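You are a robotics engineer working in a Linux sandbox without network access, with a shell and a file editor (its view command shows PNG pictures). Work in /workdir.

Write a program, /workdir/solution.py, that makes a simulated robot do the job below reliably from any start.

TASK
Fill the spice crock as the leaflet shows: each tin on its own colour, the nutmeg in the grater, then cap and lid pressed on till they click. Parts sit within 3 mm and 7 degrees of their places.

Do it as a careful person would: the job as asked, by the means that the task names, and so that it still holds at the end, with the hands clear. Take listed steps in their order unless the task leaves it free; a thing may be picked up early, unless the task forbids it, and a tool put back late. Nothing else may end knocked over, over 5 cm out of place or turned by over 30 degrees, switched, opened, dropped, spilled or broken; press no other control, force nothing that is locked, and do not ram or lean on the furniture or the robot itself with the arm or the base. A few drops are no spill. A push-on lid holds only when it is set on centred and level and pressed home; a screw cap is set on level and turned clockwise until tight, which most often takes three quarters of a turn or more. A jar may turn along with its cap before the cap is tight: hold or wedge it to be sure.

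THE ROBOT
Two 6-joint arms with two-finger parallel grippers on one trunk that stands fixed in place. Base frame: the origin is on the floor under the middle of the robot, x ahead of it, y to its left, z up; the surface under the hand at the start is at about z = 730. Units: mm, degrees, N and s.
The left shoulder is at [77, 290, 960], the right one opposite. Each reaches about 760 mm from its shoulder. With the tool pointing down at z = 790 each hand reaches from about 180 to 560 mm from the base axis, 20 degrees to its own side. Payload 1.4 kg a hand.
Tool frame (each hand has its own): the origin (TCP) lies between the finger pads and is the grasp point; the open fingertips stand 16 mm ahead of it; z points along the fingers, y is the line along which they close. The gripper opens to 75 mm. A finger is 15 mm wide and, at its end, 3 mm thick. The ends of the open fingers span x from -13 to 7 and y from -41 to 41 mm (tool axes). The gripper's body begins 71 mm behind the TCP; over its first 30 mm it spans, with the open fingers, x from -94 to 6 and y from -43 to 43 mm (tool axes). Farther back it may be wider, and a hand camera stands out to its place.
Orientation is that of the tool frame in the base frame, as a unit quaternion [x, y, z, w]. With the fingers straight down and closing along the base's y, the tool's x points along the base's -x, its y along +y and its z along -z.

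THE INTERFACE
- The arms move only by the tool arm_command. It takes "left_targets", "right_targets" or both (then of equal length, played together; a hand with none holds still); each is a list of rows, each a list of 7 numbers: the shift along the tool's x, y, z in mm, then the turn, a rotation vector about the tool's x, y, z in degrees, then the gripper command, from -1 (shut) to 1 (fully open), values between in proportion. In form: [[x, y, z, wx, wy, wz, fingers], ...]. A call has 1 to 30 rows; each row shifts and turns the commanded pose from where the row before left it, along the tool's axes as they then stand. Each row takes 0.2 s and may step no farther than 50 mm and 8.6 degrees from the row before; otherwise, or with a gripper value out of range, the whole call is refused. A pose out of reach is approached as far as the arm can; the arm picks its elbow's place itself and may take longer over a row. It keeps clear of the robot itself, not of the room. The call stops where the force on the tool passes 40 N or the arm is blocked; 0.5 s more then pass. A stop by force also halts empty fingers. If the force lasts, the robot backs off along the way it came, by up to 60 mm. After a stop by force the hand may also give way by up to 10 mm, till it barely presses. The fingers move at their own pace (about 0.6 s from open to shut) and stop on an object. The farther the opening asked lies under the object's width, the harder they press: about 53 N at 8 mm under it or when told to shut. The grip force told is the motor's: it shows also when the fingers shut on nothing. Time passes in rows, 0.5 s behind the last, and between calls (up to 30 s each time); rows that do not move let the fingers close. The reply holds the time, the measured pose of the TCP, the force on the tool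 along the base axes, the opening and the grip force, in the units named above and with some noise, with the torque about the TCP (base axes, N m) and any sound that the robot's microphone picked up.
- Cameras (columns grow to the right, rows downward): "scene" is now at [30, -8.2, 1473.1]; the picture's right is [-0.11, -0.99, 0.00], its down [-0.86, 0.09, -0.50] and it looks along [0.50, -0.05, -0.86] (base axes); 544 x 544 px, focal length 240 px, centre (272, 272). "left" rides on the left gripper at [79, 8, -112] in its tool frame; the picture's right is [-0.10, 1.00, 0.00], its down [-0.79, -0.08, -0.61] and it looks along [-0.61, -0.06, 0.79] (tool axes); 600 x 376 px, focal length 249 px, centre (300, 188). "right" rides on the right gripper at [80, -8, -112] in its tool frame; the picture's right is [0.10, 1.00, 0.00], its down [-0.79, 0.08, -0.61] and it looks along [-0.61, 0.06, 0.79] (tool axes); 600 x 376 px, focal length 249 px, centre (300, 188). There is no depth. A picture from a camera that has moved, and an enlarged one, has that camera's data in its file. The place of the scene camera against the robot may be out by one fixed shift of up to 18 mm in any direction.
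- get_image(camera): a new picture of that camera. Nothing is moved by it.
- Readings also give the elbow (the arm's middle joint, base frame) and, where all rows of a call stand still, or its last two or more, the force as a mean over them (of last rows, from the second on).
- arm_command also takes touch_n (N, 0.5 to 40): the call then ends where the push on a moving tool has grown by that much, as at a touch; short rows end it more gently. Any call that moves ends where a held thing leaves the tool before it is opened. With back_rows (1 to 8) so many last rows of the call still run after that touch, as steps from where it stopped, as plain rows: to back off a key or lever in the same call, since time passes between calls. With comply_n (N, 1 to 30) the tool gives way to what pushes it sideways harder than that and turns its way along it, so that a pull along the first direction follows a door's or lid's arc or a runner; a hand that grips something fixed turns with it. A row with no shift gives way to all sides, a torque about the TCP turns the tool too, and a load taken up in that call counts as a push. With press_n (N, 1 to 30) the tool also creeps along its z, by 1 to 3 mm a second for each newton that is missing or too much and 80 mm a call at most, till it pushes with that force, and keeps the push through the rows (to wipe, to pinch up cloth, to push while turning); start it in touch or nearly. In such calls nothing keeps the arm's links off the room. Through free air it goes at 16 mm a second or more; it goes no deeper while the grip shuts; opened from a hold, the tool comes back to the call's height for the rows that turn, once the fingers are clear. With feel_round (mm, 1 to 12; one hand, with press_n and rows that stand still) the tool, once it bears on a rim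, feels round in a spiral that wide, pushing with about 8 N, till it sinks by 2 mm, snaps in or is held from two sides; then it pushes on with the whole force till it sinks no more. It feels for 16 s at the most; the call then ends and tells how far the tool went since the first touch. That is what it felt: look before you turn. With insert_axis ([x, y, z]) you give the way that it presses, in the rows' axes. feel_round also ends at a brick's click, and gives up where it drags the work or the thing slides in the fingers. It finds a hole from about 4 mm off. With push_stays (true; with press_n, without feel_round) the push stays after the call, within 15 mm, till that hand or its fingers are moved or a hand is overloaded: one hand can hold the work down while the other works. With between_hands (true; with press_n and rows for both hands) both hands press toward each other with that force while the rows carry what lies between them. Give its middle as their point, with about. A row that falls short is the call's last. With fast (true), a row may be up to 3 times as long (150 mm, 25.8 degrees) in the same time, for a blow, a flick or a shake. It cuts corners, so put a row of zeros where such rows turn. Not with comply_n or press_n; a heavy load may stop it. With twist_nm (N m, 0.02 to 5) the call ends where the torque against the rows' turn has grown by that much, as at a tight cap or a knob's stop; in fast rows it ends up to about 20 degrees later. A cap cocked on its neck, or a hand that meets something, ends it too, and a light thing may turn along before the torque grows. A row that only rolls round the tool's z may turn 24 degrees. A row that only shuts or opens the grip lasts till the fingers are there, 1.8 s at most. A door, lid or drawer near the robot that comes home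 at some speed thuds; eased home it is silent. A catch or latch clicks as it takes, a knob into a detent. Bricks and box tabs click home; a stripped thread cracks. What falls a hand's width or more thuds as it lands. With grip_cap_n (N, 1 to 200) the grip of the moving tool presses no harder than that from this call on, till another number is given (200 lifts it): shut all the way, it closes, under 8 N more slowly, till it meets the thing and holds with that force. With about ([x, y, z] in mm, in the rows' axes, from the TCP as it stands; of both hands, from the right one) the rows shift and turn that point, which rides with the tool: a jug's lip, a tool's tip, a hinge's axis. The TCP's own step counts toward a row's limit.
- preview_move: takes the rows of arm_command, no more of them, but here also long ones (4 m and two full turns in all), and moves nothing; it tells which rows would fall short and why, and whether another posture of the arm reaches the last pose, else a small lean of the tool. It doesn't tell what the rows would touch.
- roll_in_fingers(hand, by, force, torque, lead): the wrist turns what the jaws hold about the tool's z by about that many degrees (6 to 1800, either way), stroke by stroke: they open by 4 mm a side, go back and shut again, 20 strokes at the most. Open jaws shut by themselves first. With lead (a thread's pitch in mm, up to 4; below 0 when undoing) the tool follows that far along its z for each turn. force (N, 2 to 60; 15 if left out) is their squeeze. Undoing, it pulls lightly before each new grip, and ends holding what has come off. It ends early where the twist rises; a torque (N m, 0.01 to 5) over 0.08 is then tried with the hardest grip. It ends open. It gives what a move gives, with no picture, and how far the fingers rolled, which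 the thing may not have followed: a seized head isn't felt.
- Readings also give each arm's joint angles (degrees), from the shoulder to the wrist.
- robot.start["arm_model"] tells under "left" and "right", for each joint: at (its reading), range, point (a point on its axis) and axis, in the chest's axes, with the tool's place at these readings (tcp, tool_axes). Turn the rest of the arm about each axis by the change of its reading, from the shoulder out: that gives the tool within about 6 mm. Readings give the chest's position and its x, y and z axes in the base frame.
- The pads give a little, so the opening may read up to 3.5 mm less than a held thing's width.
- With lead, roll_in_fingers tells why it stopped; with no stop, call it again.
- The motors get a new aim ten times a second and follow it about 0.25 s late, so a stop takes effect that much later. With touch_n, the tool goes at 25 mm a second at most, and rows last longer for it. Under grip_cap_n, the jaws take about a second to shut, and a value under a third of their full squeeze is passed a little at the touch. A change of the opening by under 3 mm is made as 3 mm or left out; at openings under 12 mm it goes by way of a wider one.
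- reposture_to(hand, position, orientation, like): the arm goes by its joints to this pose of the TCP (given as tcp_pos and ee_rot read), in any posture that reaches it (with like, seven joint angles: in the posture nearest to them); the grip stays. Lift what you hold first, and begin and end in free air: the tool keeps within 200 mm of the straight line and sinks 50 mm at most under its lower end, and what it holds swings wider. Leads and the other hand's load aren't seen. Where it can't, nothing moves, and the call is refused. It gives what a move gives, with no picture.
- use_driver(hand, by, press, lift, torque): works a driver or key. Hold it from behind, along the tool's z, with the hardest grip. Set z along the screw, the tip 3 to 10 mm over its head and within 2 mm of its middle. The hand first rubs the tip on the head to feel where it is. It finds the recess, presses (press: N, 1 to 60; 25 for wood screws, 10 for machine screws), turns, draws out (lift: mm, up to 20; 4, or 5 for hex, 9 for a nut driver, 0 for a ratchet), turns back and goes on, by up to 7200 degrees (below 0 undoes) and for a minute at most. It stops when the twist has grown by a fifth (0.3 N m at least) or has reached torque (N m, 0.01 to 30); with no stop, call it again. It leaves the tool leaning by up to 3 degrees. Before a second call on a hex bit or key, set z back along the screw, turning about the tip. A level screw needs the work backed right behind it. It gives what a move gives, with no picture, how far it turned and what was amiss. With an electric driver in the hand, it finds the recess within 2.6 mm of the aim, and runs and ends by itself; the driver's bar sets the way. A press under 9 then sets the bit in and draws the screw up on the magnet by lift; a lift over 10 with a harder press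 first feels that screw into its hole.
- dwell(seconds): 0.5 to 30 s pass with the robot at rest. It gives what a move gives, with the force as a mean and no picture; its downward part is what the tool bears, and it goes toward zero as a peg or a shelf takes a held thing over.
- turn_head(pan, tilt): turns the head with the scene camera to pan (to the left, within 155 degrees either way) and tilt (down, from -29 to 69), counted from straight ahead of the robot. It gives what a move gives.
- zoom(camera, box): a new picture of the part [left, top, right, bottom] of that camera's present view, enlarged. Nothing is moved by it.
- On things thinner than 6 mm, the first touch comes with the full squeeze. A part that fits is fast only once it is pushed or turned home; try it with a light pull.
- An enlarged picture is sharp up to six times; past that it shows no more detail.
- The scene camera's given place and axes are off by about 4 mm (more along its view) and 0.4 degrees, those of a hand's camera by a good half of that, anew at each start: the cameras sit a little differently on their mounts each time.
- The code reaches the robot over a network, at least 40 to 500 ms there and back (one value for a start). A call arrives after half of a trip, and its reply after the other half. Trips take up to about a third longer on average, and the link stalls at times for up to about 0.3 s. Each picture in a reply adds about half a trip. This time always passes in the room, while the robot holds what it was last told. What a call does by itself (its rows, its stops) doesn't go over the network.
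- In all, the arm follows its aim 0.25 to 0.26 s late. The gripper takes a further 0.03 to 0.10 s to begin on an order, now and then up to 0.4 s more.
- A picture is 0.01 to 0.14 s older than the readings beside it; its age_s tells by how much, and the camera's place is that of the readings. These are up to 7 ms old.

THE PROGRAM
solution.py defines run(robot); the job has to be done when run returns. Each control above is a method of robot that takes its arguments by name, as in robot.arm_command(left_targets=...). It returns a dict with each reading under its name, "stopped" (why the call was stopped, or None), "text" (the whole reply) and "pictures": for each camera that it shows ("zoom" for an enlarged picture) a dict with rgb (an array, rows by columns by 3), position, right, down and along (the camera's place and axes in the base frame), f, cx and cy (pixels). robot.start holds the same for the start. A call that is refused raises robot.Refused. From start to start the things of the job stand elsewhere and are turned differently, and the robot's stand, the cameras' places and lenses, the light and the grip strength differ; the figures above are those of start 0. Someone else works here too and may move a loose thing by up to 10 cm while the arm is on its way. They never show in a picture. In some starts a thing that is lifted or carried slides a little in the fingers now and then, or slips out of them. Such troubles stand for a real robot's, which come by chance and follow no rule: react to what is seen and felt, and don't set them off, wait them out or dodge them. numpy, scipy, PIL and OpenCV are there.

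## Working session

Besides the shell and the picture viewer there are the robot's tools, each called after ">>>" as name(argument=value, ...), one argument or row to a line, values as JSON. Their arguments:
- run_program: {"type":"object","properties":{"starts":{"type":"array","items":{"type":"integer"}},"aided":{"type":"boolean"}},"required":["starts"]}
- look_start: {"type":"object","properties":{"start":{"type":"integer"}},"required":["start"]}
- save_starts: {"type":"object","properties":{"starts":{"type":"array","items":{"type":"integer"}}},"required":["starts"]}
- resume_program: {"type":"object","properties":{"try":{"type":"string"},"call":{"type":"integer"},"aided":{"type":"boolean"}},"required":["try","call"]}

Start 0 reads:
time: 0.0
left_tcp_pos: [305.0, 136.8, 964.0]
left_ee_rot: [0.004, 1.0, -0.006, 0.002]
left_force: [-0.2, 0.1, 0.0]
left_wrist_torque: [-0.03, 0.02, -0.03]
left_width: 74.9
left_grip_force: 0.0
left_joint angles: [29.2, 12.7, 0.0, 94.1, 72.7, 89.4, 28.7]
left_elbow: [128.0, 261.8, 1218.1]
right_tcp_pos: [303.3, -140.7, 964.1]
right_ee_rot: [-0.005, 1.0, 0.004, 0.003]
right_force: [-0.2, -0.4, 0.7]
right_wrist_torque: [-0.01, 0.02, -0.01]
right_width: 74.9
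right_grip_force: 0.1
right_joint angles: [28.9, 12.0, 0.0, 94.9, 72.6, 89.7, 28.3]
right_elbow: [125.1, -264.0, 1217.9]
chest position: [-0.1, -0.0, 959.9]
chest axes: [[1.0, 0.0, 0.0], [0.0, 1.0, 0.0], [0.0, 0.0, 1.0]]
head pan, tilt: [-6.2, 59.8]
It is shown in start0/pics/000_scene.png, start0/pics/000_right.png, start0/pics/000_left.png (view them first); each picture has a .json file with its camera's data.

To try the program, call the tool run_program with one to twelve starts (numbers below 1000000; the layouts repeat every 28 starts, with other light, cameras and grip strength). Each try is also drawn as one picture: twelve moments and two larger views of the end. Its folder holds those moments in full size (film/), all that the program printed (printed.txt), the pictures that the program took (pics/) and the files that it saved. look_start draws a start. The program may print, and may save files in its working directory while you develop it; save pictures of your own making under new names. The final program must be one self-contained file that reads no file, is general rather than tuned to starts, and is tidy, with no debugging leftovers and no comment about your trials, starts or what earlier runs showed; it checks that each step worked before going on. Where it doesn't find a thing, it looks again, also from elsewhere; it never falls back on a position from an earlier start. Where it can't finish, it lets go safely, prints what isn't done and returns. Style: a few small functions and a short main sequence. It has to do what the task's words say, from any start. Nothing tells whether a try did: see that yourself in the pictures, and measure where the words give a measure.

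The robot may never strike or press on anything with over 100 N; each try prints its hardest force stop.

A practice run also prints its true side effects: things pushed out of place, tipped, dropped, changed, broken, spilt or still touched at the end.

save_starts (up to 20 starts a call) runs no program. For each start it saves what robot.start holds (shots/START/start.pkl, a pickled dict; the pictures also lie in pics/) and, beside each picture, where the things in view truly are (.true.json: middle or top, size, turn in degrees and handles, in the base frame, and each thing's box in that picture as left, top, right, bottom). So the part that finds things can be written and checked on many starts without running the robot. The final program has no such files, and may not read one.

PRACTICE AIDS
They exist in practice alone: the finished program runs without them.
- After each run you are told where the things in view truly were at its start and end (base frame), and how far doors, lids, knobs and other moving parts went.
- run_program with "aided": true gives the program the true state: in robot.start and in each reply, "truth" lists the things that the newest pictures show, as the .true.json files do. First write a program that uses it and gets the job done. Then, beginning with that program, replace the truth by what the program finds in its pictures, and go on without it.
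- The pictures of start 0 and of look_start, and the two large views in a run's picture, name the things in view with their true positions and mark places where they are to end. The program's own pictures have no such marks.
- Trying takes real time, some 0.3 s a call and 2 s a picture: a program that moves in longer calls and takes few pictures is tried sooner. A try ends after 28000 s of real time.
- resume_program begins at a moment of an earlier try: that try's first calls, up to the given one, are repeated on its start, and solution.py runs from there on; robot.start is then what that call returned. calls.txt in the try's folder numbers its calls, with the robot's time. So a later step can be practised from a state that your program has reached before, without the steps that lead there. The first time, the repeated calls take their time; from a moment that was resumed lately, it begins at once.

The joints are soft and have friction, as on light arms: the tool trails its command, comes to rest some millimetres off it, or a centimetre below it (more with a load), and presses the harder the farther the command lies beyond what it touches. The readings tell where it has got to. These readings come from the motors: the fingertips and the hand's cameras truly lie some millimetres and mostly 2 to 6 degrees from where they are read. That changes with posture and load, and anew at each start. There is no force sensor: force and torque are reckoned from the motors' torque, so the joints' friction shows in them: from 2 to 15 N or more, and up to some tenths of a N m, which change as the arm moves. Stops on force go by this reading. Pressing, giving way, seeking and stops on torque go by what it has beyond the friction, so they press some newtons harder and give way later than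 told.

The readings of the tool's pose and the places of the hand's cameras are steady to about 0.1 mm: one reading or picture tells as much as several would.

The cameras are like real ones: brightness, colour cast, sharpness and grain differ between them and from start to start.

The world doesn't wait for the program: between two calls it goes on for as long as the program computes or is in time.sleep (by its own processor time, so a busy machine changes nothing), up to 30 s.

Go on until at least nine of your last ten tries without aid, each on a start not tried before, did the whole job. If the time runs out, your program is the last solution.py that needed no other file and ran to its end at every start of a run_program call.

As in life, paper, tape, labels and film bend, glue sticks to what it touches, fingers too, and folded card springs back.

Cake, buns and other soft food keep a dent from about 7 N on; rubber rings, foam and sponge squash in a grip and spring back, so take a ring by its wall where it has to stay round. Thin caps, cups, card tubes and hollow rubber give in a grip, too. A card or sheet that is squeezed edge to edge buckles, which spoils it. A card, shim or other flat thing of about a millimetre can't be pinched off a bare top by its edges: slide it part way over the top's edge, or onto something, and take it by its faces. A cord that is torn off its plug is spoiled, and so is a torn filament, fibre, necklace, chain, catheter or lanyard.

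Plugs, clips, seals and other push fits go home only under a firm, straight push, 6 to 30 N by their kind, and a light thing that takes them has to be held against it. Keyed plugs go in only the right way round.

```bash
cd /workdir; ls -laR . | head -60; cat start0/pics/*.json; nproc; free -g; python3 -c "import numpy, scipy, cv2, PIL; print(numpy.__version__, scipy.__version__, cv2.__version__, PIL.__version__)"; python3 --version
```

```text
.:
total 16
drwxr-xr-x  4 agent agent 4096 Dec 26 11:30 .
drwxr-xr-x 22 root  root  4096 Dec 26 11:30 ..
drwxr-xr-x  2 agent agent 4096 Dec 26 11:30 pics
drwxr-xr-x  3 agent agent 4096 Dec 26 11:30 start0

./pics:
total 8
drwxr-xr-x 2 agent agent 4096 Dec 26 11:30 .
drwxr-xr-x 4 agent agent 4096 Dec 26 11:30 ..

./start0:
total 12
drwxr-xr-x 3 agent agent 4096 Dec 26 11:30 .
drwxr-xr-x 4 agent agent 4096 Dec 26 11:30 ..
drwxr-xr-x 2 agent agent 4096 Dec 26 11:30 pics

./start0/pics:
total 1216
drwxr-xr-x 2 agent agent   4096 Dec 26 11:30 .
drwxr-xr-x 3 agent agent   4096 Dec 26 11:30 ..
-rw-r--r-- 1 agent agent    198 Jan  1  1970 000_left.json
-rw-r--r-- 1 agent agent 339889 Jan  1  1970 000_left.png
-rw-r--r-- 1 agent agent    196 Jan  1  1970 000_right.json
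-rw-r--r-- 1 agent agent 363034 Jan  1  1970 000_right.png
-rw-r--r-- 1 agent agent    194 Jan  1  1970 000_scene.json
-rw-r--r-- 1 agent agent 516788 Jan  1  1970 000_scene.png
{"position": [223.3, 146.9, 1075.7], "right": [0.1069, 0.9942, -0.0109], "down": [0.7842, -0.0775, 0.6156], "along": [0.6112, -0.0744, -0.7879], "f": 249.1, "cx": 300.0, "cy": 188.0, "age_s": 0.098}{"position": [222.9, -149.2, 1075.4], "right": [-0.1077, 0.9941, 0.0106], "down": [0.7828, 0.0782, 0.6174], "along": [0.613, 0.0747, -0.7865], "f": 249.1, "cx": 300.0, "cy": 188.0, "age_s": 0.094}{"position": [30.0, -8.2, 1473.1], "right": [-0.1075, -0.9942, 0.0], "down": [-0.8594, 0.093, -0.5028], "along": [0.4999, -0.0541, -0.8644], "f": 240.3, "cx": 272.0, "cy": 272.0, "age_s": 0.112}2
               total        used        free      shared  buff/cache   available
Mem:               3           0           3           0           0           3
Swap:              0           0           0
2.3.5 1.16.1 4.12.0 12.3.0
Python 3.13.15
```

View /workdir/start0/pics/000_scene.png

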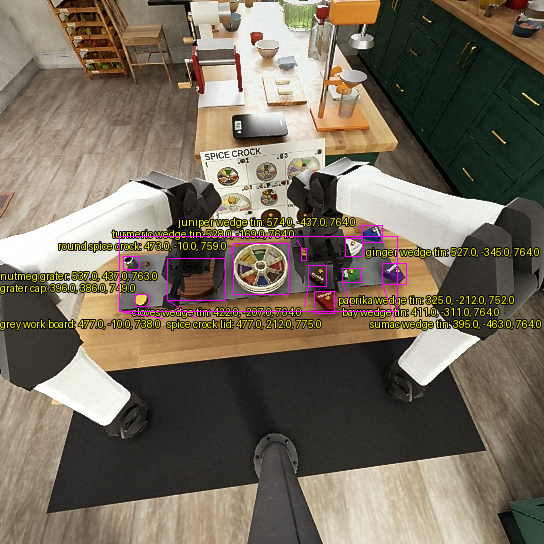

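View /workdir/start0/pics/000_right.png

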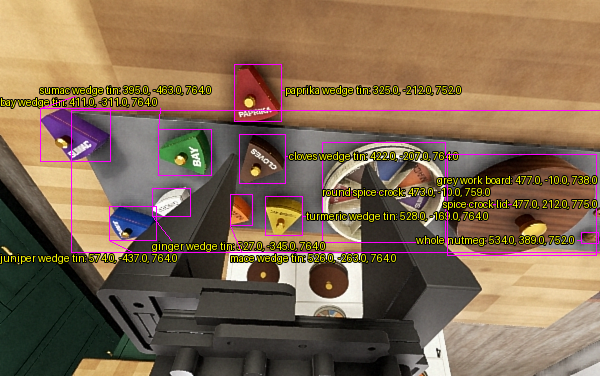

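View /workdir/start0/pics/000_left.png

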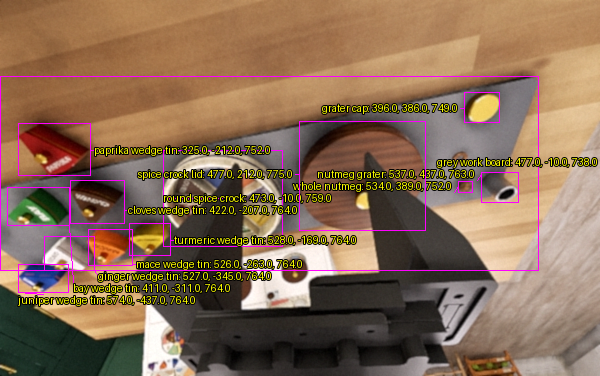

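>>> save_starts(
  starts=[0,1,2,3,4,5,6,7,8,9,10,11,12,13],
)

```text
shots/0: start.pkl, pics/000_scene.true.json, pics/000_right.true.json, pics/000_left.true.json
shots/1: start.pkl, pics/000_scene.true.json, pics/000_right.true.json, pics/000_left.true.json
shots/2: start.pkl, pics/000_scene.true.json, pics/000_right.true.json, pics/000_left.true.json
shots/3: start.pkl, pics/000_scene.true.json, pics/000_right.true.json, pics/000_left.true.json
shots/4: start.pkl, pics/000_scene.true.json, pics/000_right.true.json, pics/000_left.true.json
shots/5: start.pkl, pics/000_scene.true.json, pics/000_right.true.json, pics/000_left.true.json
shots/6: start.pkl, pics/000_scene.true.json, pics/000_right.true.json, pics/000_left.true.json
shots/7: start.pkl, pics/000_scene.true.json, pics/000_right.true.json, pics/000_left.true.json
shots/8: start.pkl, pics/000_scene.true.json, pics/000_right.true.json, pics/000_left.true.json
shots/9: start.pkl, pics/000_scene.true.json, pics/000_right.true.json, pics/000_left.true.json
shots/10: start.pkl, pics/000_scene.true.json, pics/000_right.true.json, pics/000_left.true.json
shots/11: start.pkl, pics/000_scene.true.json, pics/000_right.true.json, pics/000_left.true.json
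shots/12: start.pkl, pics/000_scene.true.json, pics/000_right.true.json, pics/000_left.true.json
shots/13: start.pkl, pics/000_scene.true.json, pics/000_right.true.json, pics/000_left.true.json
```

>>> look_start(
  start=1,
)

```text
time: 0.0
left_tcp_pos: [309.9, 125.2, 964.0]
left_ee_rot: [0.005, 1.0, -0.004, 0.002]
left_force: [-0.6, -0.1, 0.1]
left_wrist_torque: [-0.02, -0.04, 0.0]
left_width: 75.0
left_grip_force: 0.1
left_joint angles: [30.7, 15.0, 0.0, 91.2, 73.4, 89.6, 30.1]
left_elbow: [135.9, 255.0, 1215.0]
right_tcp_pos: [260.0, -465.1, 963.0]
right_ee_rot: [0.004, 1.0, -0.003, -0.001]
right_force: [0.7, -0.5, 0.7]
right_wrist_torque: [-0.01, -0.03, 0.01]
right_width: 75.0
right_grip_force: 0.1
right_joint angles: [-33.9, 5.0, 0.0, 103.3, 71.6, 90.4, -33.5]
right_elbow: [96.1, -323.9, 1222.9]
chest position: [0.2, 0.0, 959.8]
chest axes: [[1.0, 0.0, 0.0], [0.0, 1.0, 0.0], [0.0, 0.0, 1.0]]
head pan, tilt: [-2.4, 48.3]
pictures: runs/002_start1/pics/000_scene.png, runs/002_start1/pics/000_right.png, runs/002_start1/pics/000_left.png
```

```bash
cd /workdir; cat shots/0/pics/000_scene.true.json | python3 -m json.tool --compact | head -c 6000; echo; cat shots/0/pics/000_left.true.json | head -c 5000; ls shots/0/pics; python3 -c "
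import pickle
s=pickle.load(open('shots/0/start.pkl','rb'))
for k,v in s.items():
    if k=='pictures':
        print(k,{a:list(b.keys()) for a,b in v.items()})
    else: print(k,repr(v))
"
```

```text
{"time_s":0.0,"things":[{"name":"round spice crock","centre":[473.0,-10.0,759.0],"size":[188.0,188.0,35.0],"yaw":-90.0,"tilt":0,"foot_top_z":[742.0,777.0],"box":[233,243,288,294]},{"name":"paprika wedge tin","centre":[325.0,-212.0,752.0],"size":[63.0,60.0,45.0],"yaw":14.0,"tilt":0,"foot_top_z":[730.0,775.0],"box":[314,291,334,313]},{"name":"ginger wedge tin","centre":[527.0,-345.0,764.0],"size":[63.0,60.0,45.0],"yaw":-150.0,"tilt":0,"foot_top_z":[742.0,787.0],"box":[345,238,362,256]},{"name":"bay wedge tin","centre":[411.0,-311.0,764.0],"size":[63.0,60.0,45.0],"yaw":91.0,"tilt":0,"foot_top_z":[742.0,787.0],"box":[342,268,361,282]},{"name":"turmeric wedge tin","centre":[528.0,-169.0,764.0],"size":[63.0,60.0,45.0],"yaw":170.0,"tilt":0,"foot_top_z":[742.0,787.0],"box":[301,248,306,260]},{"name":"sumac wedge tin","centre":[395.0,-463.0,764.0],"size":[63.0,60.0,45.0],"yaw":32.0,"tilt":0,"foot_top_z":[742.0,787.0],"box":[382,263,406,284]},{"name":"mace wedge tin","centre":[526.0,-263.0,764.0],"size":[63.0,60.0,45.0],"yaw":135.0,"tilt":0,"foot_top_z":[742.0,787.0]},{"name":"juniper wedge tin","centre":[574.0,-437.0,764.0],"size":[63.0,60.0,45.0],"yaw":-90.0,"tilt":0,"foot_top_z":[742.0,787.0],"box":[362,225,382,242]},{"name":"cloves wedge tin","centre":[422.0,-207.0,764.0],"size":[63.0,60.0,45.0],"yaw":140.0,"tilt":0,"foot_top_z":[742.0,787.0],"box":[308,265,326,286]},{"name":"nutmeg grater","centre":[537.0,437.0,763.0],"size":[31.0,31.0,42.0],"yaw":24.0,"tilt":0,"foot_top_z":[742.0,784.0],"box":[123,256,139,269]},{"name":"whole nutmeg","centre":[534.0,389.0,752.0],"size":[20.0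,20.0,20.0],"yaw":-67.0,"tilt":0,"foot_top_z":[742.0,762.0]},{"name":"grater cap","centre":[396.0,386.0,749.0],"size":[38.0,38.0,14.0],"yaw":-45.0,"tilt":0,"foot_top_z":[742.0,756.0],"box":[135,294,148,306]},{"name":"spice crock lid","centre":[477.0,212.0,775.0],"size":[190.0,190.0,67.0],"yaw":-90.0,"tilt":0,"foot_top_z":[742.0,809.0],"box":[167,258,225,300]},{"name":"grey work board","centre":[477.0,-10.0,738.0],"size":[940.0,210.0,16.0],"yaw":-90.0,"tilt":0,"foot_top_z":[730.0,746.0],"box":[119,236,397,311]}]}

{"time_s": 0.0, "things": [{"name": "round spice crock", "centre": [473.0, -10.0, 759.0], "size": [188.0, 188.0, 35.0], "yaw": -90.0, "tilt": 0, "foot_top_z": [742.0, 777.0], "box": [163, 150, 282, 246]}, {"name": "paprika wedge tin", "centre": [325.0, -212.0, 752.0], "size": [63.0, 60.0, 45.0], "yaw": 14.0, "tilt": 0, "foot_top_z": [730.0, 775.0], "box": [18, 123, 90, 175]}, {"name": "ginger wedge tin", "centre": [527.0, -345.0, 764.0], "size": [63.0, 60.0, 45.0], "yaw": -150.0, "tilt": 0, "foot_top_z": [742.0, 787.0], "box": [44, 236, 94, 270]}, {"name": "bay wedge tin", "centre": [411.0, -311.0, 764.0], "size": [63.0, 60.0, 45.0], "yaw": 91.0, "tilt": 0, "foot_top_z": [742.0, 787.0], "box": [7, 187, 69, 225]}, {"name": "turmeric wedge tin", "centre": [528.0, -169.0, 764.0], "size": [63.0, 60.0, 45.0], "yaw": 170.0, "tilt": 0, "foot_top_z": [742.0, 787.0], "box": [129, 223, 170, 255]}, {"name": "sumac wedge tin", "centre": [395.0, -463.0, 764.0], "size": [63.0, 60.0, 45.0], "yaw": 32.0, "tilt": 0, "foot_top_z": [742.0, 787.0]}, {"name": "mace wedge tin", "centre": [526.0, -263.0, 764.0], "size": [63.0, 60.0, 45.0], "yaw": 135.0, "tilt": 0, "foot_top_z": [742.0, 787.0], "box": [88, 229, 132, 265]}, {"name": "juniper wedge tin", "centre": [574.0, -437.0, 764.0],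 "size": [63.0, 60.0, 45.0], "yaw": -90.0, "tilt": 0, "foot_top_z": [742.0, 787.0], "box": [18, 264, 68, 292]}, {"name": "cloves wedge tin", "centre": [422.0, -207.0, 764.0], "size": [63.0, 60.0, 45.0], "yaw": 140.0, "tilt": 0, "foot_top_z": [742.0, 787.0], "box": [70, 180, 124, 223]}, {"name": "nutmeg grater", "centre": [537.0, 437.0, 763.0], "size": [31.0, 31.0, 42.0], "yaw": 24.0, "tilt": 0, "foot_top_z": [742.0, 784.0], "box": [481, 172, 518, 202]}, {"name": "whole nutmeg", "centre": [534.0, 389.0, 752.0], "size": [20.0, 20.0, 20.0], "yaw": -67.0, "tilt": 0, "foot_top_z": [742.0, 762.0], "box": [458, 181, 472, 192]}, {"name": "grater cap", "centre": [396.0, 386.0, 749.0], "size": [38.0, 38.0, 14.0], "yaw": -45.0, "tilt": 0, "foot_top_z": [742.0, 756.0], "box": [464, 92, 499, 122]}, {"name": "spice crock lid", "centre": [477.0, 212.0, 775.0], "size": [190.0, 190.0, 67.0], "yaw": -90.0, "tilt": 0, "foot_top_z": [742.0, 809.0], "box": [299, 121, 425, 230]}, {"name": "grey work board", "centre": [477.0, -10.0, 738.0], "size": [940.0, 210.0, 16.0], "yaw": -90.0, "tilt": 0, "foot_top_z": [730.0, 746.0], "box": [0, 76, 538, 270]}]}000_left.json
000_left.png
000_left.true.json
000_right.json
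000_right.png
000_right.true.json
000_scene.json
000_scene.png
000_scene.true.json
stopped None
text 'time: 0.0\nleft_tcp_pos: [305.0, 136.8, 964.0]\nleft_ee_rot: [0.004, 1.0, -0.006, 0.002]\nleft_force: [-0.2, 0.1, 0.0]\nleft_wrist_torque: [-0.03, 0.02, -0.03]\nleft_width: 74.9\nleft_grip_force: 0.0\nleft_joint angles: [29.2, 12.7, 0.0, 94.1, 72.7, 89.4, 28.7]\nleft_elbow: [128.0, 261.8, 1218.1]\nright_tcp_pos: [303.3, -140.7, 964.1]\nright_ee_rot: [-0.005, 1.0, 0.004, 0.003]\nright_force: [-0.2, -0.4, 0.7]\nright_wrist_torque: [-0.01, 0.02, -0.01]\nright_width: 74.9\nright_grip_force: 0.1\nright_joint angles: [28.9, 12.0, 0.0, 94.9, 72.6, 89.7, 28.3]\nright_elbow: [125.1, -264.0, 1217.9]\nchest position: [-0.1, -0.0, 959.9]\nchest axes: [[1.0, 0.0, 0.0], [0.0, 1.0, 0.0], [0.0, 0.0, 1.0]]\nhead pan, tilt: [-6.2, 59.8]'
time 0.0
left_tcp_pos [305.0, 136.8, 964.0]
left_ee_rot [0.004, 1.0, -0.006, 0.002]
left_force [-0.2, 0.1, 0.0]
left_wrist_torque [-0.03, 0.02, -0.03]
left_width 74.9
left_grip_force 0.0
left_joint angles [29.2, 12.7, 0.0, 94.1, 72.7, 89.4, 28.7]
left_elbow [128.0, 261.8, 1218.1]
right_tcp_pos [303.3, -140.7, 964.1]
right_ee_rot [-0.005, 1.0, 0.004, 0.003]
right_force [-0.2, -0.4, 0.7]
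right_wrist_torque [-0.01, 0.02, -0.01]
right_width 74.9
right_grip_force 0.1
right_joint angles [28.9, 12.0, 0.0, 94.9, 72.6, 89.7, 28.3]
right_elbow [125.1, -264.0, 1217.9]
chest position [-0.1, -0.0, 959.9]
chest axes [[1.0, 0.0, 0.0], [0.0, 1.0, 0.0], [0.0, 0.0, 1.0]]
head pan, tilt [-6.2, 59.8]
pictures {'scene': ['position', 'right', 'down', 'along', 'f', 'cx', 'cy', 'age_s', 'rgb'], 'right': ['position', 'right', 'down', 'along', 'f', 'cx', 'cy', 'age_s', 'rgb'], 'left': ['position', 'right', 'down', 'along', 'f', 'cx', 'cy', 'age_s', 'rgb']}
arm_model {'left': {'at': [29.24, 12.67, 0.0, 94.1, 72.73, 89.44, 28.72], 'range': [[-148.0, 173.0], [-88.0, 118.0], [0.0, 0.0], [2.0, 175.0], [-88.0, 88.0], [2.0, 178.0], [-118.0, 118.0]], 'point': [[60.0, 300.0, -40.9], [77.4, 290.2, 0.0], [77.4, 290.2, 0.0], [127.9, 261.9, 257.6], [347.7, 138.9, 244.4], [382.8, 119.3, 170.7], [348.4, 138.1, 135.1]], 'axis': [[0.0, 0.0, -1.0], [0.4885, 0.8726, 0.0], [0.0, 0.0, 0.0], [0.4885, 0.8726, 0.0], [0.4885, 0.8726, 0.0], [0.8725, -0.4885, 0.009], [-0.0031, 0.0128, 0.9999]], 'slides': [False, False, False, False, False, False, False], 'tcp': [304.8, 136.8, 3.9], 'tool_axes': [[-1.0, 0.0091, -0.0032], [0.0092, 0.9999, -0.0128], [0.0031, -0.0128, -0.9999]]}, 'right': {'at': [28.89, 11.97, 0.0, 94.92, 72.59, 89.65, 28.29], 'range': [[-148.0, 173.0], [-88.0, 118.0], [0.0, 0.0], [2.0, 175.0], [-88.0, 88.0], [2.0, 178.0], [-118.0, 118.0]], 'point': [[60.0, -300.0, -40.9], [77.5, -290.3, 0.0], [77.5, -290.3, 0.0], [125.4, -263.9, 258.3], [345.9, -142.2, 244.5], [381.1, -122.8, 170.9], [346.7, -141.5, 135.2]], 'axis': [[0.0, 0.0, 1.0], [-0.4832, 0.8755, 0.0], [0.0, 0.0, 0.0], [-0.4832, 0.8755, 0.0], [-0.4832, 0.8755, 0.0], [-0.8755, -0.4831, -0.0091], [0.005, 0.0097, -0.9999]], 'slides': [False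, False, False, False, False, False, False], 'tcp': [303.4, -140.7, 4.0], 'tool_axes': [[-0.9999, -0.0105, -0.0051], [-0.0105, 0.9999, 0.0096], [0.005, 0.0097, -0.9999]]}}
```

View /workdir/runs/002_start1/pics/000_scene.png

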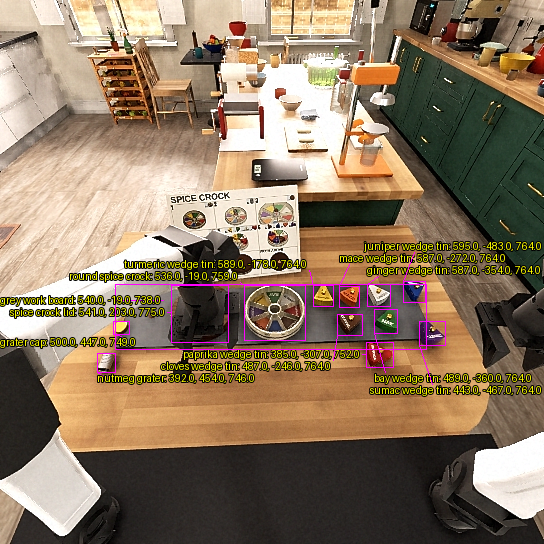

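>>> save_starts(
  starts=[14,15,16,17,18,19,20,21,22,23,24,25,26,27],
)

```text
shots/14: start.pkl, pics/000_scene.true.json, pics/000_right.true.json, pics/000_left.true.json
shots/15: start.pkl, pics/000_scene.true.json, pics/000_right.true.json, pics/000_left.true.json
shots/16: start.pkl, pics/000_scene.true.json, pics/000_right.true.json, pics/000_left.true.json
shots/17: start.pkl, pics/000_scene.true.json, pics/000_right.true.json, pics/000_left.true.json
shots/18: start.pkl, pics/000_scene.true.json, pics/000_right.true.json, pics/000_left.true.json
shots/19: start.pkl, pics/000_scene.true.json, pics/000_right.true.json, pics/000_left.true.json
shots/20: start.pkl, pics/000_scene.true.json, pics/000_right.true.json, pics/000_left.true.json
shots/21: start.pkl, pics/000_scene.true.json, pics/000_right.true.json, pics/000_left.true.json
shots/22: start.pkl, pics/000_scene.true.json, pics/000_right.true.json, pics/000_left.true.json
shots/23: start.pkl, pics/000_scene.true.json, pics/000_right.true.json, pics/000_left.true.json
shots/24: start.pkl, pics/000_scene.true.json, pics/000_right.true.json, pics/000_left.true.json
shots/25: start.pkl, pics/000_scene.true.json, pics/000_right.true.json, pics/000_left.true.json
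shots/26: start.pkl, pics/000_scene.true.json, pics/000_right.true.json, pics/000_left.true.json
shots/27: start.pkl, pics/000_scene.true.json, pics/000_right.true.json, pics/000_left.true.json
```

```bash
cd /workdir; cat > tab.py <<'E'
import json,glob,pickle,sys
for s in range(28):
    th={}
    for f in glob.glob(f'shots/{s}/pics/*.true.json'):
        for t in json.load(open(f))['things']: th[t['name']]=t
    st=pickle.load(open(f'shots/{s}/start.pkl','rb'))
    print('START',s,st['left_tcp_pos'],st['right_tcp_pos'],st['head pan, tilt'],st['chest position'])
    print('   ',' | '.join(f"{n.replace(' wedge tin','').replace('spice ','')} {[int(x) for x in t['centre']]} y{t['yaw']:.0f}"+(f" TILT{t['tilt']}" if t['tilt'] else '') for n,t in sorted(th.items())))
    ex={k for t in th.values() for k in t}-{'name','centre','size','yaw','tilt','foot_top_z','box'}
    if ex: print(ex)
E
python3 tab.py
```

```text
START 0 [305.0, 136.8, 964.0] [303.3, -140.7, 964.1] [-6.2, 59.8] [-0.1, -0.0, 959.9]
    bay [411, -311, 764] y91 | cloves [422, -207, 764] y140 | ginger [527, -345, 764] y-150 | grater cap [396, 386, 749] y-45 | grey work board [477, -10, 738] y-90 | juniper [574, -437, 764] y-90 | mace [526, -263, 764] y135 | nutmeg grater [537, 437, 763] y24 | paprika [325, -212, 752] y14 | round crock [473, -10, 759] y-90 | crock lid [477, 212, 775] y-90 | sumac [395, -463, 764] y32 | turmeric [528, -169, 764] y170 | whole nutmeg [534, 389, 752] y-67
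START 1 [309.9, 125.2, 964.0] [260.0, -465.1, 963.0] [-2.4, 48.3] [0.2, 0.0, 959.8]
    bay [489, -360, 764] y150 | cloves [487, -246, 764] y107 | ginger [587, -354, 764] y-150 | grater cap [500, 447, 749] y24 | grey work board [540, -19, 738] y-90 | juniper [595, -483, 764] y-16 | mace [587, -272, 764] y135 | nutmeg grater [392, 454, 746] y-92 TILT90 | paprika [385, -307, 752] y84 | round crock [536, -19, 759] y-90 | crock lid [541, 203, 775] y-90 | sumac [443, -467, 764] y-173 | turmeric [589, -178, 764] y170
START 2 [307.8, 129.6, 963.7] [259.8, -460.1, 963.0] [-6.9, 63.3] [-0.1, 0.2, 959.8]
    bay [429, -351, 764] y150 | cloves [423, -240, 764] y-45 | ginger [527, -345, 764] y-150 | grater cap [591, 369, 745] y-30 TILT28 | grey work board [477, -10, 738] y-90 | juniper [571, -505, 757] y161 TILT20 | mace [526, -263, 764] y135 | nutmeg grater [541, 427, 763] y1 | paprika [328, -283, 752] y170 | round crock [473, -10, 759] y-90 | crock lid [477, 212, 775] y-90 | sumac [406, -492, 762] y-154 TILT17 | turmeric [528, -169, 764] y170 | whole nutmeg [454, 369, 752] y11
START 3 [260.6, 454.5, 983.8] [256.7, -465.6, 963.0] [-1.6, 58.3] [0.1, -0.1, 959.9]
    bay [438, -358, 764] y150 | cloves [311, -324, 752] y27 | ginger [536, -351, 764] y-150 | grater cap [434, 432, 749] y-103 | juniper [514, -476, 764] y21 | mace [534, -269, 764] y135 | nutmeg grater [507, 395, 763] y-97 | paprika [429, -183, 764] y42 | round crock [480, -16, 759] y-90 | crock lid [482, 206, 775] y-90 | sumac [408, -444, 764] y-179 | turmeric [536, -175, 764] y170 | whole nutmeg [559, 399, 752] y117
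START 4 [243.8, 479.9, 962.1] [272.6, -439.0, 1003.0] [0.9, 60.6] [-0.0, -0.1, 960.0]
    bay [479, -301, 764] y150 | cloves [374, -148, 752] y23 | ginger [577, -295, 764] y-150 | grater cap [641, 416, 745] y118 TILT28 | juniper [612, -419, 764] y20 | mace [576, -213, 764] y135 | nutmeg grater [426, 453, 763] y-62 | paprika [370, -255, 752] y19 | round crock [523, 40, 759] y-90 | crock lid [482, 269, 775] y13 | sumac [431, -424, 764] y-27 | turmeric [578, -119, 764] y170 | whole nutmeg [615, 493, 752] y31
START 5 [321.8, 91.0, 964.3] [247.0, -478.4, 963.2] [-5.5, 49.5] [0.0, -0.0, 959.9]
    bay [372, -381, 752] y-172 | cloves [360, -275, 752] y29 | ginger [577, -395, 764] y-150 | grater cap [443, 361, 749] y-139 | grey work board [527, -60, 738] y-90 | juniper [575, -543, 761] y-101 TILT19 | mace [576, -313, 764] y135 | nutmeg grater [673, 376, 745] y85 TILT90 | paprika [468, -284, 764] y-115 | round crock [523, -60, 759] y-90 | crock lid [558, 180, 775] y5 | sumac [473, -529, 764] y10 | turmeric [578, -219, 764] y170 | whole nutmeg [499, 325, 752] y22
START 6 [302.2, 142.0, 1011.9] [270.5, -447.0, 961.9] [3.0, 54.0] [0.1, 0.1, 960.0]
    bay [336, -261, 756] y77 TILT17 | cloves [382, -159, 764] y-104 | ginger [525, -332, 764] y-147 | grater cap [470, 436, 749] y31 | grey work board [459, 0, 738] y-87 | juniper [516, -458, 764] y-99 | mace [520, -250, 764] y138 | nutmeg grater [356, 513, 746] y-175 TILT90 | paprika [424, -250, 764] y-177 | round crock [455, 0, 759] y-87 | crock lid [449, 222, 775] y-87 | sumac [408, -456, 764] y-23 | turmeric [518, -157, 764] y173 | whole nutmeg [523, 451, 752] y56
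START 7 [350.6, 186.0, 963.9] [279.2, -434.2, 962.6] [-0.1, 58.9] [0.0, -0.2, 960.1]
    bay [324, -235, 752] y-83 | cloves [348, -144, 759] y-28 TILT14 | ginger [527, -295, 764] y-150 | grater cap [514, 519, 745] y53 TILT28 | grey work board [477, 40, 738] y-90 | juniper [502, -428, 764] y69 | mace [526, -213, 764] y135 | nutmeg grater [394, 465, 763] y-122 | paprika [415, -275, 764] y172 | round crock [473, 40, 759] y-90 | crock leaflet [742, 103, 863] y-97 | crock lid [477, 262, 775] y-90 | sumac [410, -427, 764] y15 | turmeric [528, -119, 764] y170 | whole nutmeg [582, 452, 752] y30
START 8 [292.4, 412.7, 965.9] [296.7, -260.8, 963.6] [-4.7, 62.4] [-0.0, 0.0, 960.0]
    bay [429, -451, 764] y150 | cloves [331, -392, 752] y66 | grater cap [512, 263, 749] y145 | grey work board [477, -110, 738] y-90 | juniper [528, -537, 764] y-170 | mace [526, -363, 764] y135 | nutmeg grater [375, 285, 763] y-36 | paprika [323, -297, 752] y68 | round crock [473, -110, 759] y-90 | crock leaflet [715, -224, 863] y-96 | crock lid [477, 112, 775] y-90 | sumac [428, -533, 764] y-135 | turmeric [528, -269, 764] y170 | whole nutmeg [495, 343, 752] y41
START 9 [300.0, 151.0, 997.1] [273.2, -440.3, 963.3] [1.2, 68.8] [-0.0, -0.1, 960.0]
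    bay [316, -299, 752] y82 | cloves [330, -107, 752] y-139 | ginger [524, -292, 764] y-150 | grater cap [474, 521, 746] y-118 TILT31 | grey work board [477, 43, 738] y-90 | juniper [523, -450, 759] y104 TILT14 | mace [523, -210, 764] y135 | nutmeg grater [381, 399, 763] y-37 | paprika [406, -247, 764] y-162 | round crock [473, 43, 759] y-90 | crock lid [376, 258, 775] y-4 | sumac [403, -398, 764] y-118 | turmeric [516, -100, 764] y98
START 10 [307.6, 133.6, 963.5] [269.2, -448.0, 962.4] [-2.9, 51.6] [0.0, 0.0, 960.1]
    bay [320, -225, 752] y97 | cloves [436, -179, 764] y-4 | ginger [528, -336, 764] y-150 | grater cap [427, 474, 747] y6 TILT36 | grey work board [476, -1, 738] y-90 | juniper [529, -428, 764] y-170 | mace [526, -254, 764] y135 | nutmeg grater [503, 432, 763] y18 | paprika [371, -345, 764] y-65 | round crock [472, -1, 759] y-90 | crock leaflet [725, 66, 863] y-89 | crock lid [475, 221, 775] y-90 | sumac [388, -447, 764] y-40 | turmeric [528, -160, 764] y170 | whole nutmeg [379, 420, 752] y170
START 11 [301.4, 143.6, 964.1] [275.5, -433.5, 962.6] [-0.1, 67.8] [-0.1, -0.0, 959.9]
    bay [429, -301, 764] y150 | cloves [321, -234, 752] y70 | ginger [599, -307, 760] y94 TILT19 | grater cap [464, 516, 746] y109 TILT34 | grey work board [477, 40, 738] y-90 | juniper [552, -392, 764] y132 | mace [526, -213, 764] y135 | nutmeg grater [400, 464, 763] y133 | paprika [410, -167, 764] y-107 | round crock [473, 40, 759] y-90 | crock lid [479, 309, 775] y93 | sumac [406, -422, 764] y71 | turmeric [528, -119, 764] y170 | whole nutmeg [554, 506, 752] y-152
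START 12 [325.0, 225.7, 1010.7] [274.8, -434.6, 960.6] [1.4, 60.9] [-0.1, -0.1, 960.1]
    bay [429, -301, 764] y150 | cloves [331, -209, 752] y117 | ginger [548, -327, 764] y-92 | grater cap [512, 428, 749] y-2 | grey work board [477, 40, 738] y-90 | juniper [568, -417, 764] y115 | mace [562, -224, 764] y-177 | nutmeg grater [452, 547, 746] y-6 TILT90 | paprika [430, -208, 764] y-180 | round crock [473, 40, 759] y-90 | crock lid [414, 260, 775] y-9 | sumac [442, -453, 759] y64 TILT15 | turmeric [528, -119, 764] y170 | whole nutmeg [456, 496, 752] y9
START 13 [316.4, 106.8, 964.1] [330.8, -216.5, 1002.8] [-5.6, 60.1] [0.0, -0.1, 959.9]
    bay [440, -412, 764] y150 | cloves [416, -234, 764] y-6 | ginger [538, -406, 764] y-150 | grater cap [534, 333, 749] y56 | grey work board [491, -71, 738] y-90 | juniper [574, -536, 764] y170 | mace [538, -324, 764] y135 | nutmeg grater [429, 299, 763] y-90 | paprika [323, -330, 752] y-30 | round crock [487, -71, 759] y-90 | crock lid [493, 151, 775] y-90 | sumac [426, -537, 764] y83 | turmeric [540, -231, 764] y170 | whole nutmeg [399, 387, 752] y105
START 14 [344.0, 194.2, 964.0] [312.5, -117.7, 964.0] [3.2, 57.8] [0.2, -0.0, 960.1]
    bay [369, -295, 748] y-86 TILT90 | cloves [474, -168, 764] y-122 | ginger [575, -283, 764] y-150 | grater cap [563, 488, 749] y-78 | grey work board [528, 52, 738] y-90 | juniper [555, -437, 759] y144 TILT21 | mace [575, -202, 764] y135 | nutmeg grater [437, 506, 763] y-169 | paprika [363, -185, 752] y-77 | round crock [524, 52, 759] y-90 | crock lid [530, 274, 775] y-90 | sumac [451, -398, 764] y14 | turmeric [576, -106, 764] y24 | whole nutmeg [429, 413, 752] y148
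START 15 [258.1, 461.4, 1011.0] [259.7, -457.5, 1002.1] [-5.4, 68.8] [-0.0, 0.1, 960.0]
    bay [442, -331, 764] y-173 | cloves [336, -155, 748] y-92 TILT90 | ginger [537, -341, 764] y-150 | grater cap [525, 475, 744] y-52 TILT25 | juniper [543, -453, 764] y-30 | mace [536, -259, 764] y135 | nutmeg grater [587, 397, 763] y101 | paprika [440, -254, 764] y180 | round crock [484, -6, 759] y-90 | crock lid [449, 229, 775] y175 | sumac [399, -437, 764] y138 | turmeric [538, -166, 764] y170 | whole nutmeg [588, 335, 752] y-152
START 16 [263.1, 73.6, 1001.7] [254.2, -466.1, 963.0] [-4.4, 59.9] [-0.1, -0.1, 959.9]
    bay [355, -352, 760] y155 TILT15 | cloves [324, -258, 752] y-1 | ginger [532, -345, 764] y-150 | grater cap [470, 442, 749] y81 | grey work board [480, -10, 738] y-90 | juniper [532, -470, 764] y-101 | mace [530, -263, 764] y135 | nutmeg grater [405, 341, 763] y139 | paprika [390, -158, 764] y4 | round crock [476, -10, 759] y-90 | crock lid [479, 212, 775] y-90 | sumac [380, -450, 764] y-50 | turmeric [532, -169, 764] y170 | whole nutmeg [413, 434, 752] y61
START 17 [288.5, 168.5, 1013.4] [280.2, -426.6, 962.9] [4.1, 58.0] [-0.2, 0.1, 960.0]
    bay [325, -247, 752] y135 | cloves [329, -125, 752] y-161 | ginger [527, -295, 764] y-150 | grater cap [399, 488, 749] y-19 | grey work board [477, 40, 738] y-90 | juniper [558, -393, 764] y104 | mace [526, -213, 764] y135 | nutmeg grater [512, 502, 763] y-84 | paprika [413, -186, 764] y-179 | round crock [473, 40, 759] y-90 | crock lid [365, 289, 775] y166 TILT7 | sumac [402, -399, 764] y-7 | turmeric [528, -119, 764] y170
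START 18 [318.7, 105.7, 963.6] [263.6, -461.4, 962.4] [-5.6, 54.1] [0.0, -0.1, 960.0]
    bay [464, -269, 764] y-172 | cloves [481, -168, 764] y163 | ginger [586, -338, 764] y-147 | grater cap [527, 452, 749] y-65 | grey work board [521, -6, 738] y-87 | juniper [599, -456, 764] y-134 | mace [581, -256, 764] y138 | nutmeg grater [459, 351, 763] y175 | paprika [388, -193, 752] y8 | round crock [517, -6, 759] y-87 | crock lid [511, 216, 775] y-87 | sumac [448, -472, 764] y153 | turmeric [579, -162, 764] y173 | whole nutmeg [603, 393, 752] y-83
START 19 [299.9, 146.6, 1029.3] [274.0, -436.7, 961.3] [-1.6, 52.1] [-0.2, 0.2, 959.9]
    bay [484, -275, 764] y-96 | cloves [374, -252, 752] y50 | ginger [588, -308, 764] y-98 | grey work board [527, 40, 738] y-90 | juniper [622, -405, 764] y-37 | mace [576, -213, 764] y135 | nutmeg grater [611, 486, 763] y78 | paprika [424, -120, 764] y82 | round crock [523, 40, 759] y-90 | crock lid [437, 268, 775] y7 | sumac [428, -468, 748] y-4 TILT90 | turmeric [578, -119, 764] y170 | whole nutmeg [427, 458, 752] y-160
START 20 [301.8, 147.2, 1015.4] [262.5, -462.2, 964.1] [-2.3, 62.0] [0.0, -0.2, 960.0]
    bay [355, -350, 761] y128 TILT14 | cloves [422, -165, 764] y113 | ginger [554, -361, 764] y99 | grater cap [524, 342, 749] y-104 | grey work board [477, -10, 738] y-90 | juniper [562, -493, 762] y-49 TILT16 | mace [526, -263, 764] y135 | nutmeg grater [454, 436, 763] y136 | paprika [312, -220, 752] y51 | round crock [473, -10, 759] y-90 | crock lid [361, 222, 774] y99 TILT7 | sumac [400, -473, 764] y-28 | turmeric [528, -169, 764] y170 | whole nutmeg [272, 426, 740] y-40 TILT174
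START 21 [255.1, 464.8, 962.6] [264.2, -458.0, 1019.7] [-0.3, 63.7] [-0.1, 0.1, 960.2]
    bay [413, -271, 764] y-64 | cloves [417, -163, 764] y161 | ginger [585, -371, 762] y12 TILT20 | grater cap [391, 456, 749] y-158 | juniper [553, -483, 762] y-156 TILT16 | mace [515, -254, 764] y136 | nutmeg grater [529, 378, 763] y124 | paprika [325, -199, 752] y98 | round crock [458, -2, 759] y-89 | crock lid [458, 220, 775] y-89 | sumac [419, -426, 764] y-134 | turmeric [515, -160, 764] y171 | whole nutmeg [470, 423, 752] y38
START 22 [260.3, 456.2, 997.0] [260.2, -465.7, 1019.4] [-7.4, 56.8] [-0.1, -0.1, 960.2]
    bay [391, -350, 764] y-161 | cloves [330, -174, 752] y-97 | ginger [531, -355, 764] y-151 | grater cap [479, 337, 749] y-144 | juniper [596, -481, 762] y-54 TILT16 | mace [532, -274, 764] y134 | nutmeg grater [581, 427, 763] y10 | paprika [431, -183, 764] y80 | round crock [485, -20, 759] y-91 | crock lid [494, 202, 775] y-91 | sumac [428, -473, 764] y-71 | turmeric [536, -180, 764] y169 | whole nutmeg [481, 404, 752] y4
START 23 [285.4, 177.1, 1012.2] [276.7, -431.7, 960.7] [0.7, 52.7] [0.0, -0.3, 959.9]
    bay [334, -259, 752] y162 | cloves [431, -219, 764] y69 | ginger [529, -294, 764] y-149 | grater cap [523, 441, 749] y-179 | grey work board [471, 39, 738] y-89 | juniper [532, -387, 764] y-169 | mace [526, -213, 764] y136 | nutmeg grater [370, 471, 763] y-22 | paprika [330, -155, 752] y7 | round crock [467, 39, 759] y-89 | crock lid [465, 261, 775] y-89 | sumac [401, -427, 764] y-167 | turmeric [526, -119, 764] y171 | whole nutmeg [524, 509, 752] y3
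START 24 [361.2, 323.1, 963.5] [292.0, -408.3, 963.2] [4.0, 63.3] [0.0, 0.1, 960.1]
    bay [313, -134, 752] y-59 | cloves [405, -106, 764] y175 | ginger [527, -245, 764] y-150 | grater cap [564, 538, 749] y86 | grey work board [477, 90, 738] y-90 | juniper [534, -372, 764] y65 | mace [526, -163, 764] y135 | nutmeg grater [443, 466, 763] y-61 | paprika [328, -255, 752] y-106 | round crock [473, 90, 759] y-90 | crock lid [477, 312, 775] y-90 | sumac [392, -371, 764] y55 | turmeric [528, -69, 764] y170 | whole nutmeg [514, 519, 752] y-83
START 25 [307.7, 127.4, 964.4] [253.9, -470.3, 992.7] [-4.7, 56.8] [0.2, -0.1, 959.9]
    bay [396, -345, 764] y-101 | cloves [348, -184, 757] y-72 TILT25 | ginger [522, -354, 764] y-150 | grater cap [431, 432, 749] y119 | grey work board [474, -19, 738] y-90 | juniper [549, -463, 764] y27 | mace [522, -273, 764] y135 | nutmeg grater [328, 346, 745] y88 TILT90 | paprika [426, -267, 764] y180 | round crock [470, -19, 759] y-90 | crock lid [475, 203, 775] y-90 | sumac [407, -470, 764] y6 | turmeric [524, -179, 764] y170 | whole nutmeg [431, 378, 752] y91
START 26 [305.4, 134.1, 994.5] [264.3, -457.1, 963.5] [-1.2, 64.6] [0.1, -0.0, 959.7]
    bay [330, -235, 752] y-138 | cloves [428, -172, 764] y160 | ginger [526, -346, 764] y-150 | grater cap [543, 401, 749] y-20 | grey work board [476, -12, 738] y-90 | juniper [527, -438, 764] y-170 | mace [525, -264, 764] y135 | nutmeg grater [340, 466, 746] y-95 TILT90 | paprika [389, -328, 764] y81 | round crock [472, -12, 759] y-90 | crock lid [476, 210, 775] y-90 | sumac [354, -469, 761] y-112 TILT15 | turmeric [527, -171, 764] y170 | whole nutmeg [436, 448, 752] y97
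START 27 [320.8, 96.9, 963.9] [256.6, -463.3, 986.8] [-3.1, 61.5] [0.1, -0.1, 960.0]
    bay [322, -317, 752] y-116 | cloves [397, -193, 764] y74 | ginger [527, -345, 764] y-150 | grater cap [589, 424, 746] y-127 TILT31 | grey work board [477, -10, 738] y-90 | juniper [572, -475, 764] y-128 | mace [526, -263, 764] y135 | nutmeg grater [374, 353, 763] y26 | paprika [423, -311, 764] y-174 | round crock [473, -10, 759] y-90 | crock lid [477, 212, 775] y-90 | sumac [437, -466, 764] y-82 | turmeric [528, -169, 764] y170 | whole nutmeg [402, 428, 752] y-111
```

```bash
cd /workdir; cat > solution.py <<'E'
import numpy as np
from PIL import Image
def run(robot):
    s=robot.start
    print(s['text'])
    r=robot.reposture_to(hand='left',position=[230,560,1000],orientation=[0,1,0,0])
    print(r['text'])
    r=robot.reposture_to(hand='right',position=[230,-560,1000],orientation=[0,1,0,0])
    print(r['text'])
    r=robot.turn_head(pan=0,tilt=55)
    print(r['text'], r['pictures'].keys())
    r=robot.get_image(camera='scene')
    print(r['text'], r.keys())
    for box in ([190,150,350,270],[190,170,270,230],[260,170,340,230],[190,220,270,280],[260,220,340,280],[100,220,280,350],[220,240,320,340],[280,220,440,350]):
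        r=robot.zoom(camera='scene',box=box)
        p=r['pictures']['zoom']
        print(r['text'],{k:v for k,v in p.items() if k!='rgb'},p['rgb'].shape)
E
```

```text
(no output)
```

>>> run_program(
  starts=[0],
  aided=true,
)

```text
start 0: the program ran to its end; ended at 6 s after 12 calls; force stops 0; side effects: none; picture: runs/004_start0/film.png
truly, at the start (base frame, mm): round spice crock middle [473.0, -10.0, 759.0], turned -90.0 degrees; paprika wedge tin middle [325.0, -212.0, 752.0], turned 14.0 degrees; ginger wedge tin middle [527.0, -345.0, 764.0], turned -150.0 degrees; bay wedge tin middle [411.0, -311.0, 764.0], turned 91.0 degrees; turmeric wedge tin middle [528.0, -169.0, 764.0], turned 170.0 degrees; sumac wedge tin middle [395.0, -463.0, 764.0], turned 32.0 degrees; mace wedge tin middle [526.0, -263.0, 764.0], turned 135.0 degrees; juniper wedge tin middle [574.0, -437.0, 764.0], turned -90.0 degrees; cloves wedge tin middle [422.0, -207.0, 764.0], turned 140.0 degrees; nutmeg grater middle [537.0, 437.0, 763.0], turned 24.0 degrees; whole nutmeg middle [534.0, 389.0, 752.0], turned -67.0 degrees; grater cap middle [396.0, 386.0, 749.0], turned -45.0 degrees; spice crock lid middle [477.0, 212.0, 775.0], turned -90.0 degrees; grey work board middle [477.0, -10.0, 738.0], turned -90.0 degrees
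truly, at the end (base frame, mm): round spice crock middle [473.0, -10.0, 759.0], turned -90.0 degrees; paprika wedge tin middle [325.0, -212.0, 752.0], turned 14.0 degrees; ginger wedge tin middle [527.0, -345.0, 764.0], turned -150.0 degrees; bay wedge tin middle [411.0, -311.0, 764.0], turned 91.0 degrees; turmeric wedge tin middle [528.0, -169.0, 764.0], turned 170.0 degrees; sumac wedge tin middle [395.0, -463.0, 764.0], turned 32.0 degrees; mace wedge tin middle [526.0, -263.0, 764.0], turned 135.0 degrees; juniper wedge tin middle [574.0, -437.0, 764.0], turned -90.0 degrees; cloves wedge tin middle [422.0, -207.0, 764.0], turned 140.0 degrees; nutmeg grater middle [537.0, 437.0, 763.0], turned 24.0 degrees; whole nutmeg middle [534.0, 389.0, 752.0], turned -67.0 degrees; grater cap middle [396.0, 386.0, 749.0], turned -45.0 degrees; spice crock lid middle [477.0, 212.0, 775.0], turned -90.0 degrees
stopped', 'text', 'taken', 'truth', 'pictures'])
3.40 times; it has an f, cx and cy of its own {'position': array([3.7000e+01, 1.0000e-01, 1.4798e+03]), 'right': array([ 0.0015, -1.    ,  0.    ]), 'down': array([-0.8195, -0.0012, -0.5731]), 'along': array([ 0.5731,  0.0009, -0.8195]), 'f': 816.9, 'cx': 278.8, 'cy': 482.8, 'age_s': 0.111} (544, 544, 3)
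6.80 times; it has an f, cx and cy of its own {'position': array([3.7000e+01, 1.0000e-01, 1.4798e+03]), 'right': array([ 0.0015, -1.    ,  0.    ]), 'down': array([-0.8195, -0.0012, -0.5731]), 'along': array([ 0.5731,  0.0009, -0.8195]), 'f': 1633.9, 'cx': 557.6, 'cy': 761.6, 'age_s': 0.104} (544, 544, 3)
6.80 times; it has an f, cx and cy of its own {'position': array([3.7000e+01, 1.0000e-01, 1.4798e+03]), 'right': array([ 0.0015, -1.    ,  0.    ]), 'down': array([-0.8195, -0.0012, -0.5731]), 'along': array([ 0.5731,  0.0009, -0.8195]), 'f': 1633.9, 'cx': 81.6, 'cy': 761.6, 'age_s': 0.107} (544, 544, 3)
6.80 times; it has an f, cx and cy of its own {'position': array([3.7000e+01, 1.0000e-01, 1.4798e+03]), 'right': array([ 0.0015, -1.    ,  0.    ]), 'down': array([-0.8195, -0.0012, -0.5731]), 'along': array([ 0.5731,  0.0009, -0.8195]), 'f': 1633.9, 'cx': 557.6, 'cy': 421.6, 'age_s': 0.086} (544, 544, 3)
6.80 times; it has an f, cx and cy of its own {'position': array([3.7000e+01, 1.0000e-01, 1.4798e+03]), 'right': array([ 0.0015, -1.    ,  0.    ]), 'down': array([-0.8195, -0.0012, -0.5731]), 'along': array([ 0.5731,  0.0009, -0.8195]), 'f': 1633.9, 'cx': 81.6, 'cy': 421.6, 'age_s': 0.102} (544, 544, 3)
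3.02 times; it has an f, cx and cy of its own {'position': array([3.7000e+01, 1.0000e-01, 1.4798e+03]), 'right': array([ 0.0015, -1.    ,  0.    ]), 'down': array([-0.8195, -0.0012, -0.5731]), 'along': array([ 0.5731,  0.0009, -0.8195]), 'f': 726.2, 'cx': 519.8, 'cy': 232.7, 'age_s': 0.109} (544, 544, 3)
5.44 times; it has an f, cx and cy of its own {'position': array([3.7000e+01, 1.0000e-01, 1.4798e+03]), 'right': array([ 0.0015, -1.    ,  0.    ]), 'down': array([-0.8195, -0.0012, -0.5731]), 'along': array([ 0.5731,  0.0009, -0.8195]), 'f': 1307.1, 'cx': 282.9, 'cy': 174.1, 'age_s': 0.092} (544, 544, 3)
3.40 times; it has an f, cx and cy of its own {'position': array([3.7000e+01, 1.0000e-01, 1.4798e+03]), 'right': array([ 0.0015, -1.    ,  0.    ]), 'down': array([-0.8195, -0.0012, -0.5731]), 'along': array([ 0.5731,  0.0009, -0.8195]), 'f': 816.9, 'cx': -27.2, 'cy': 227.8, 'age_s': 0.098} (544, 544, 3)
```

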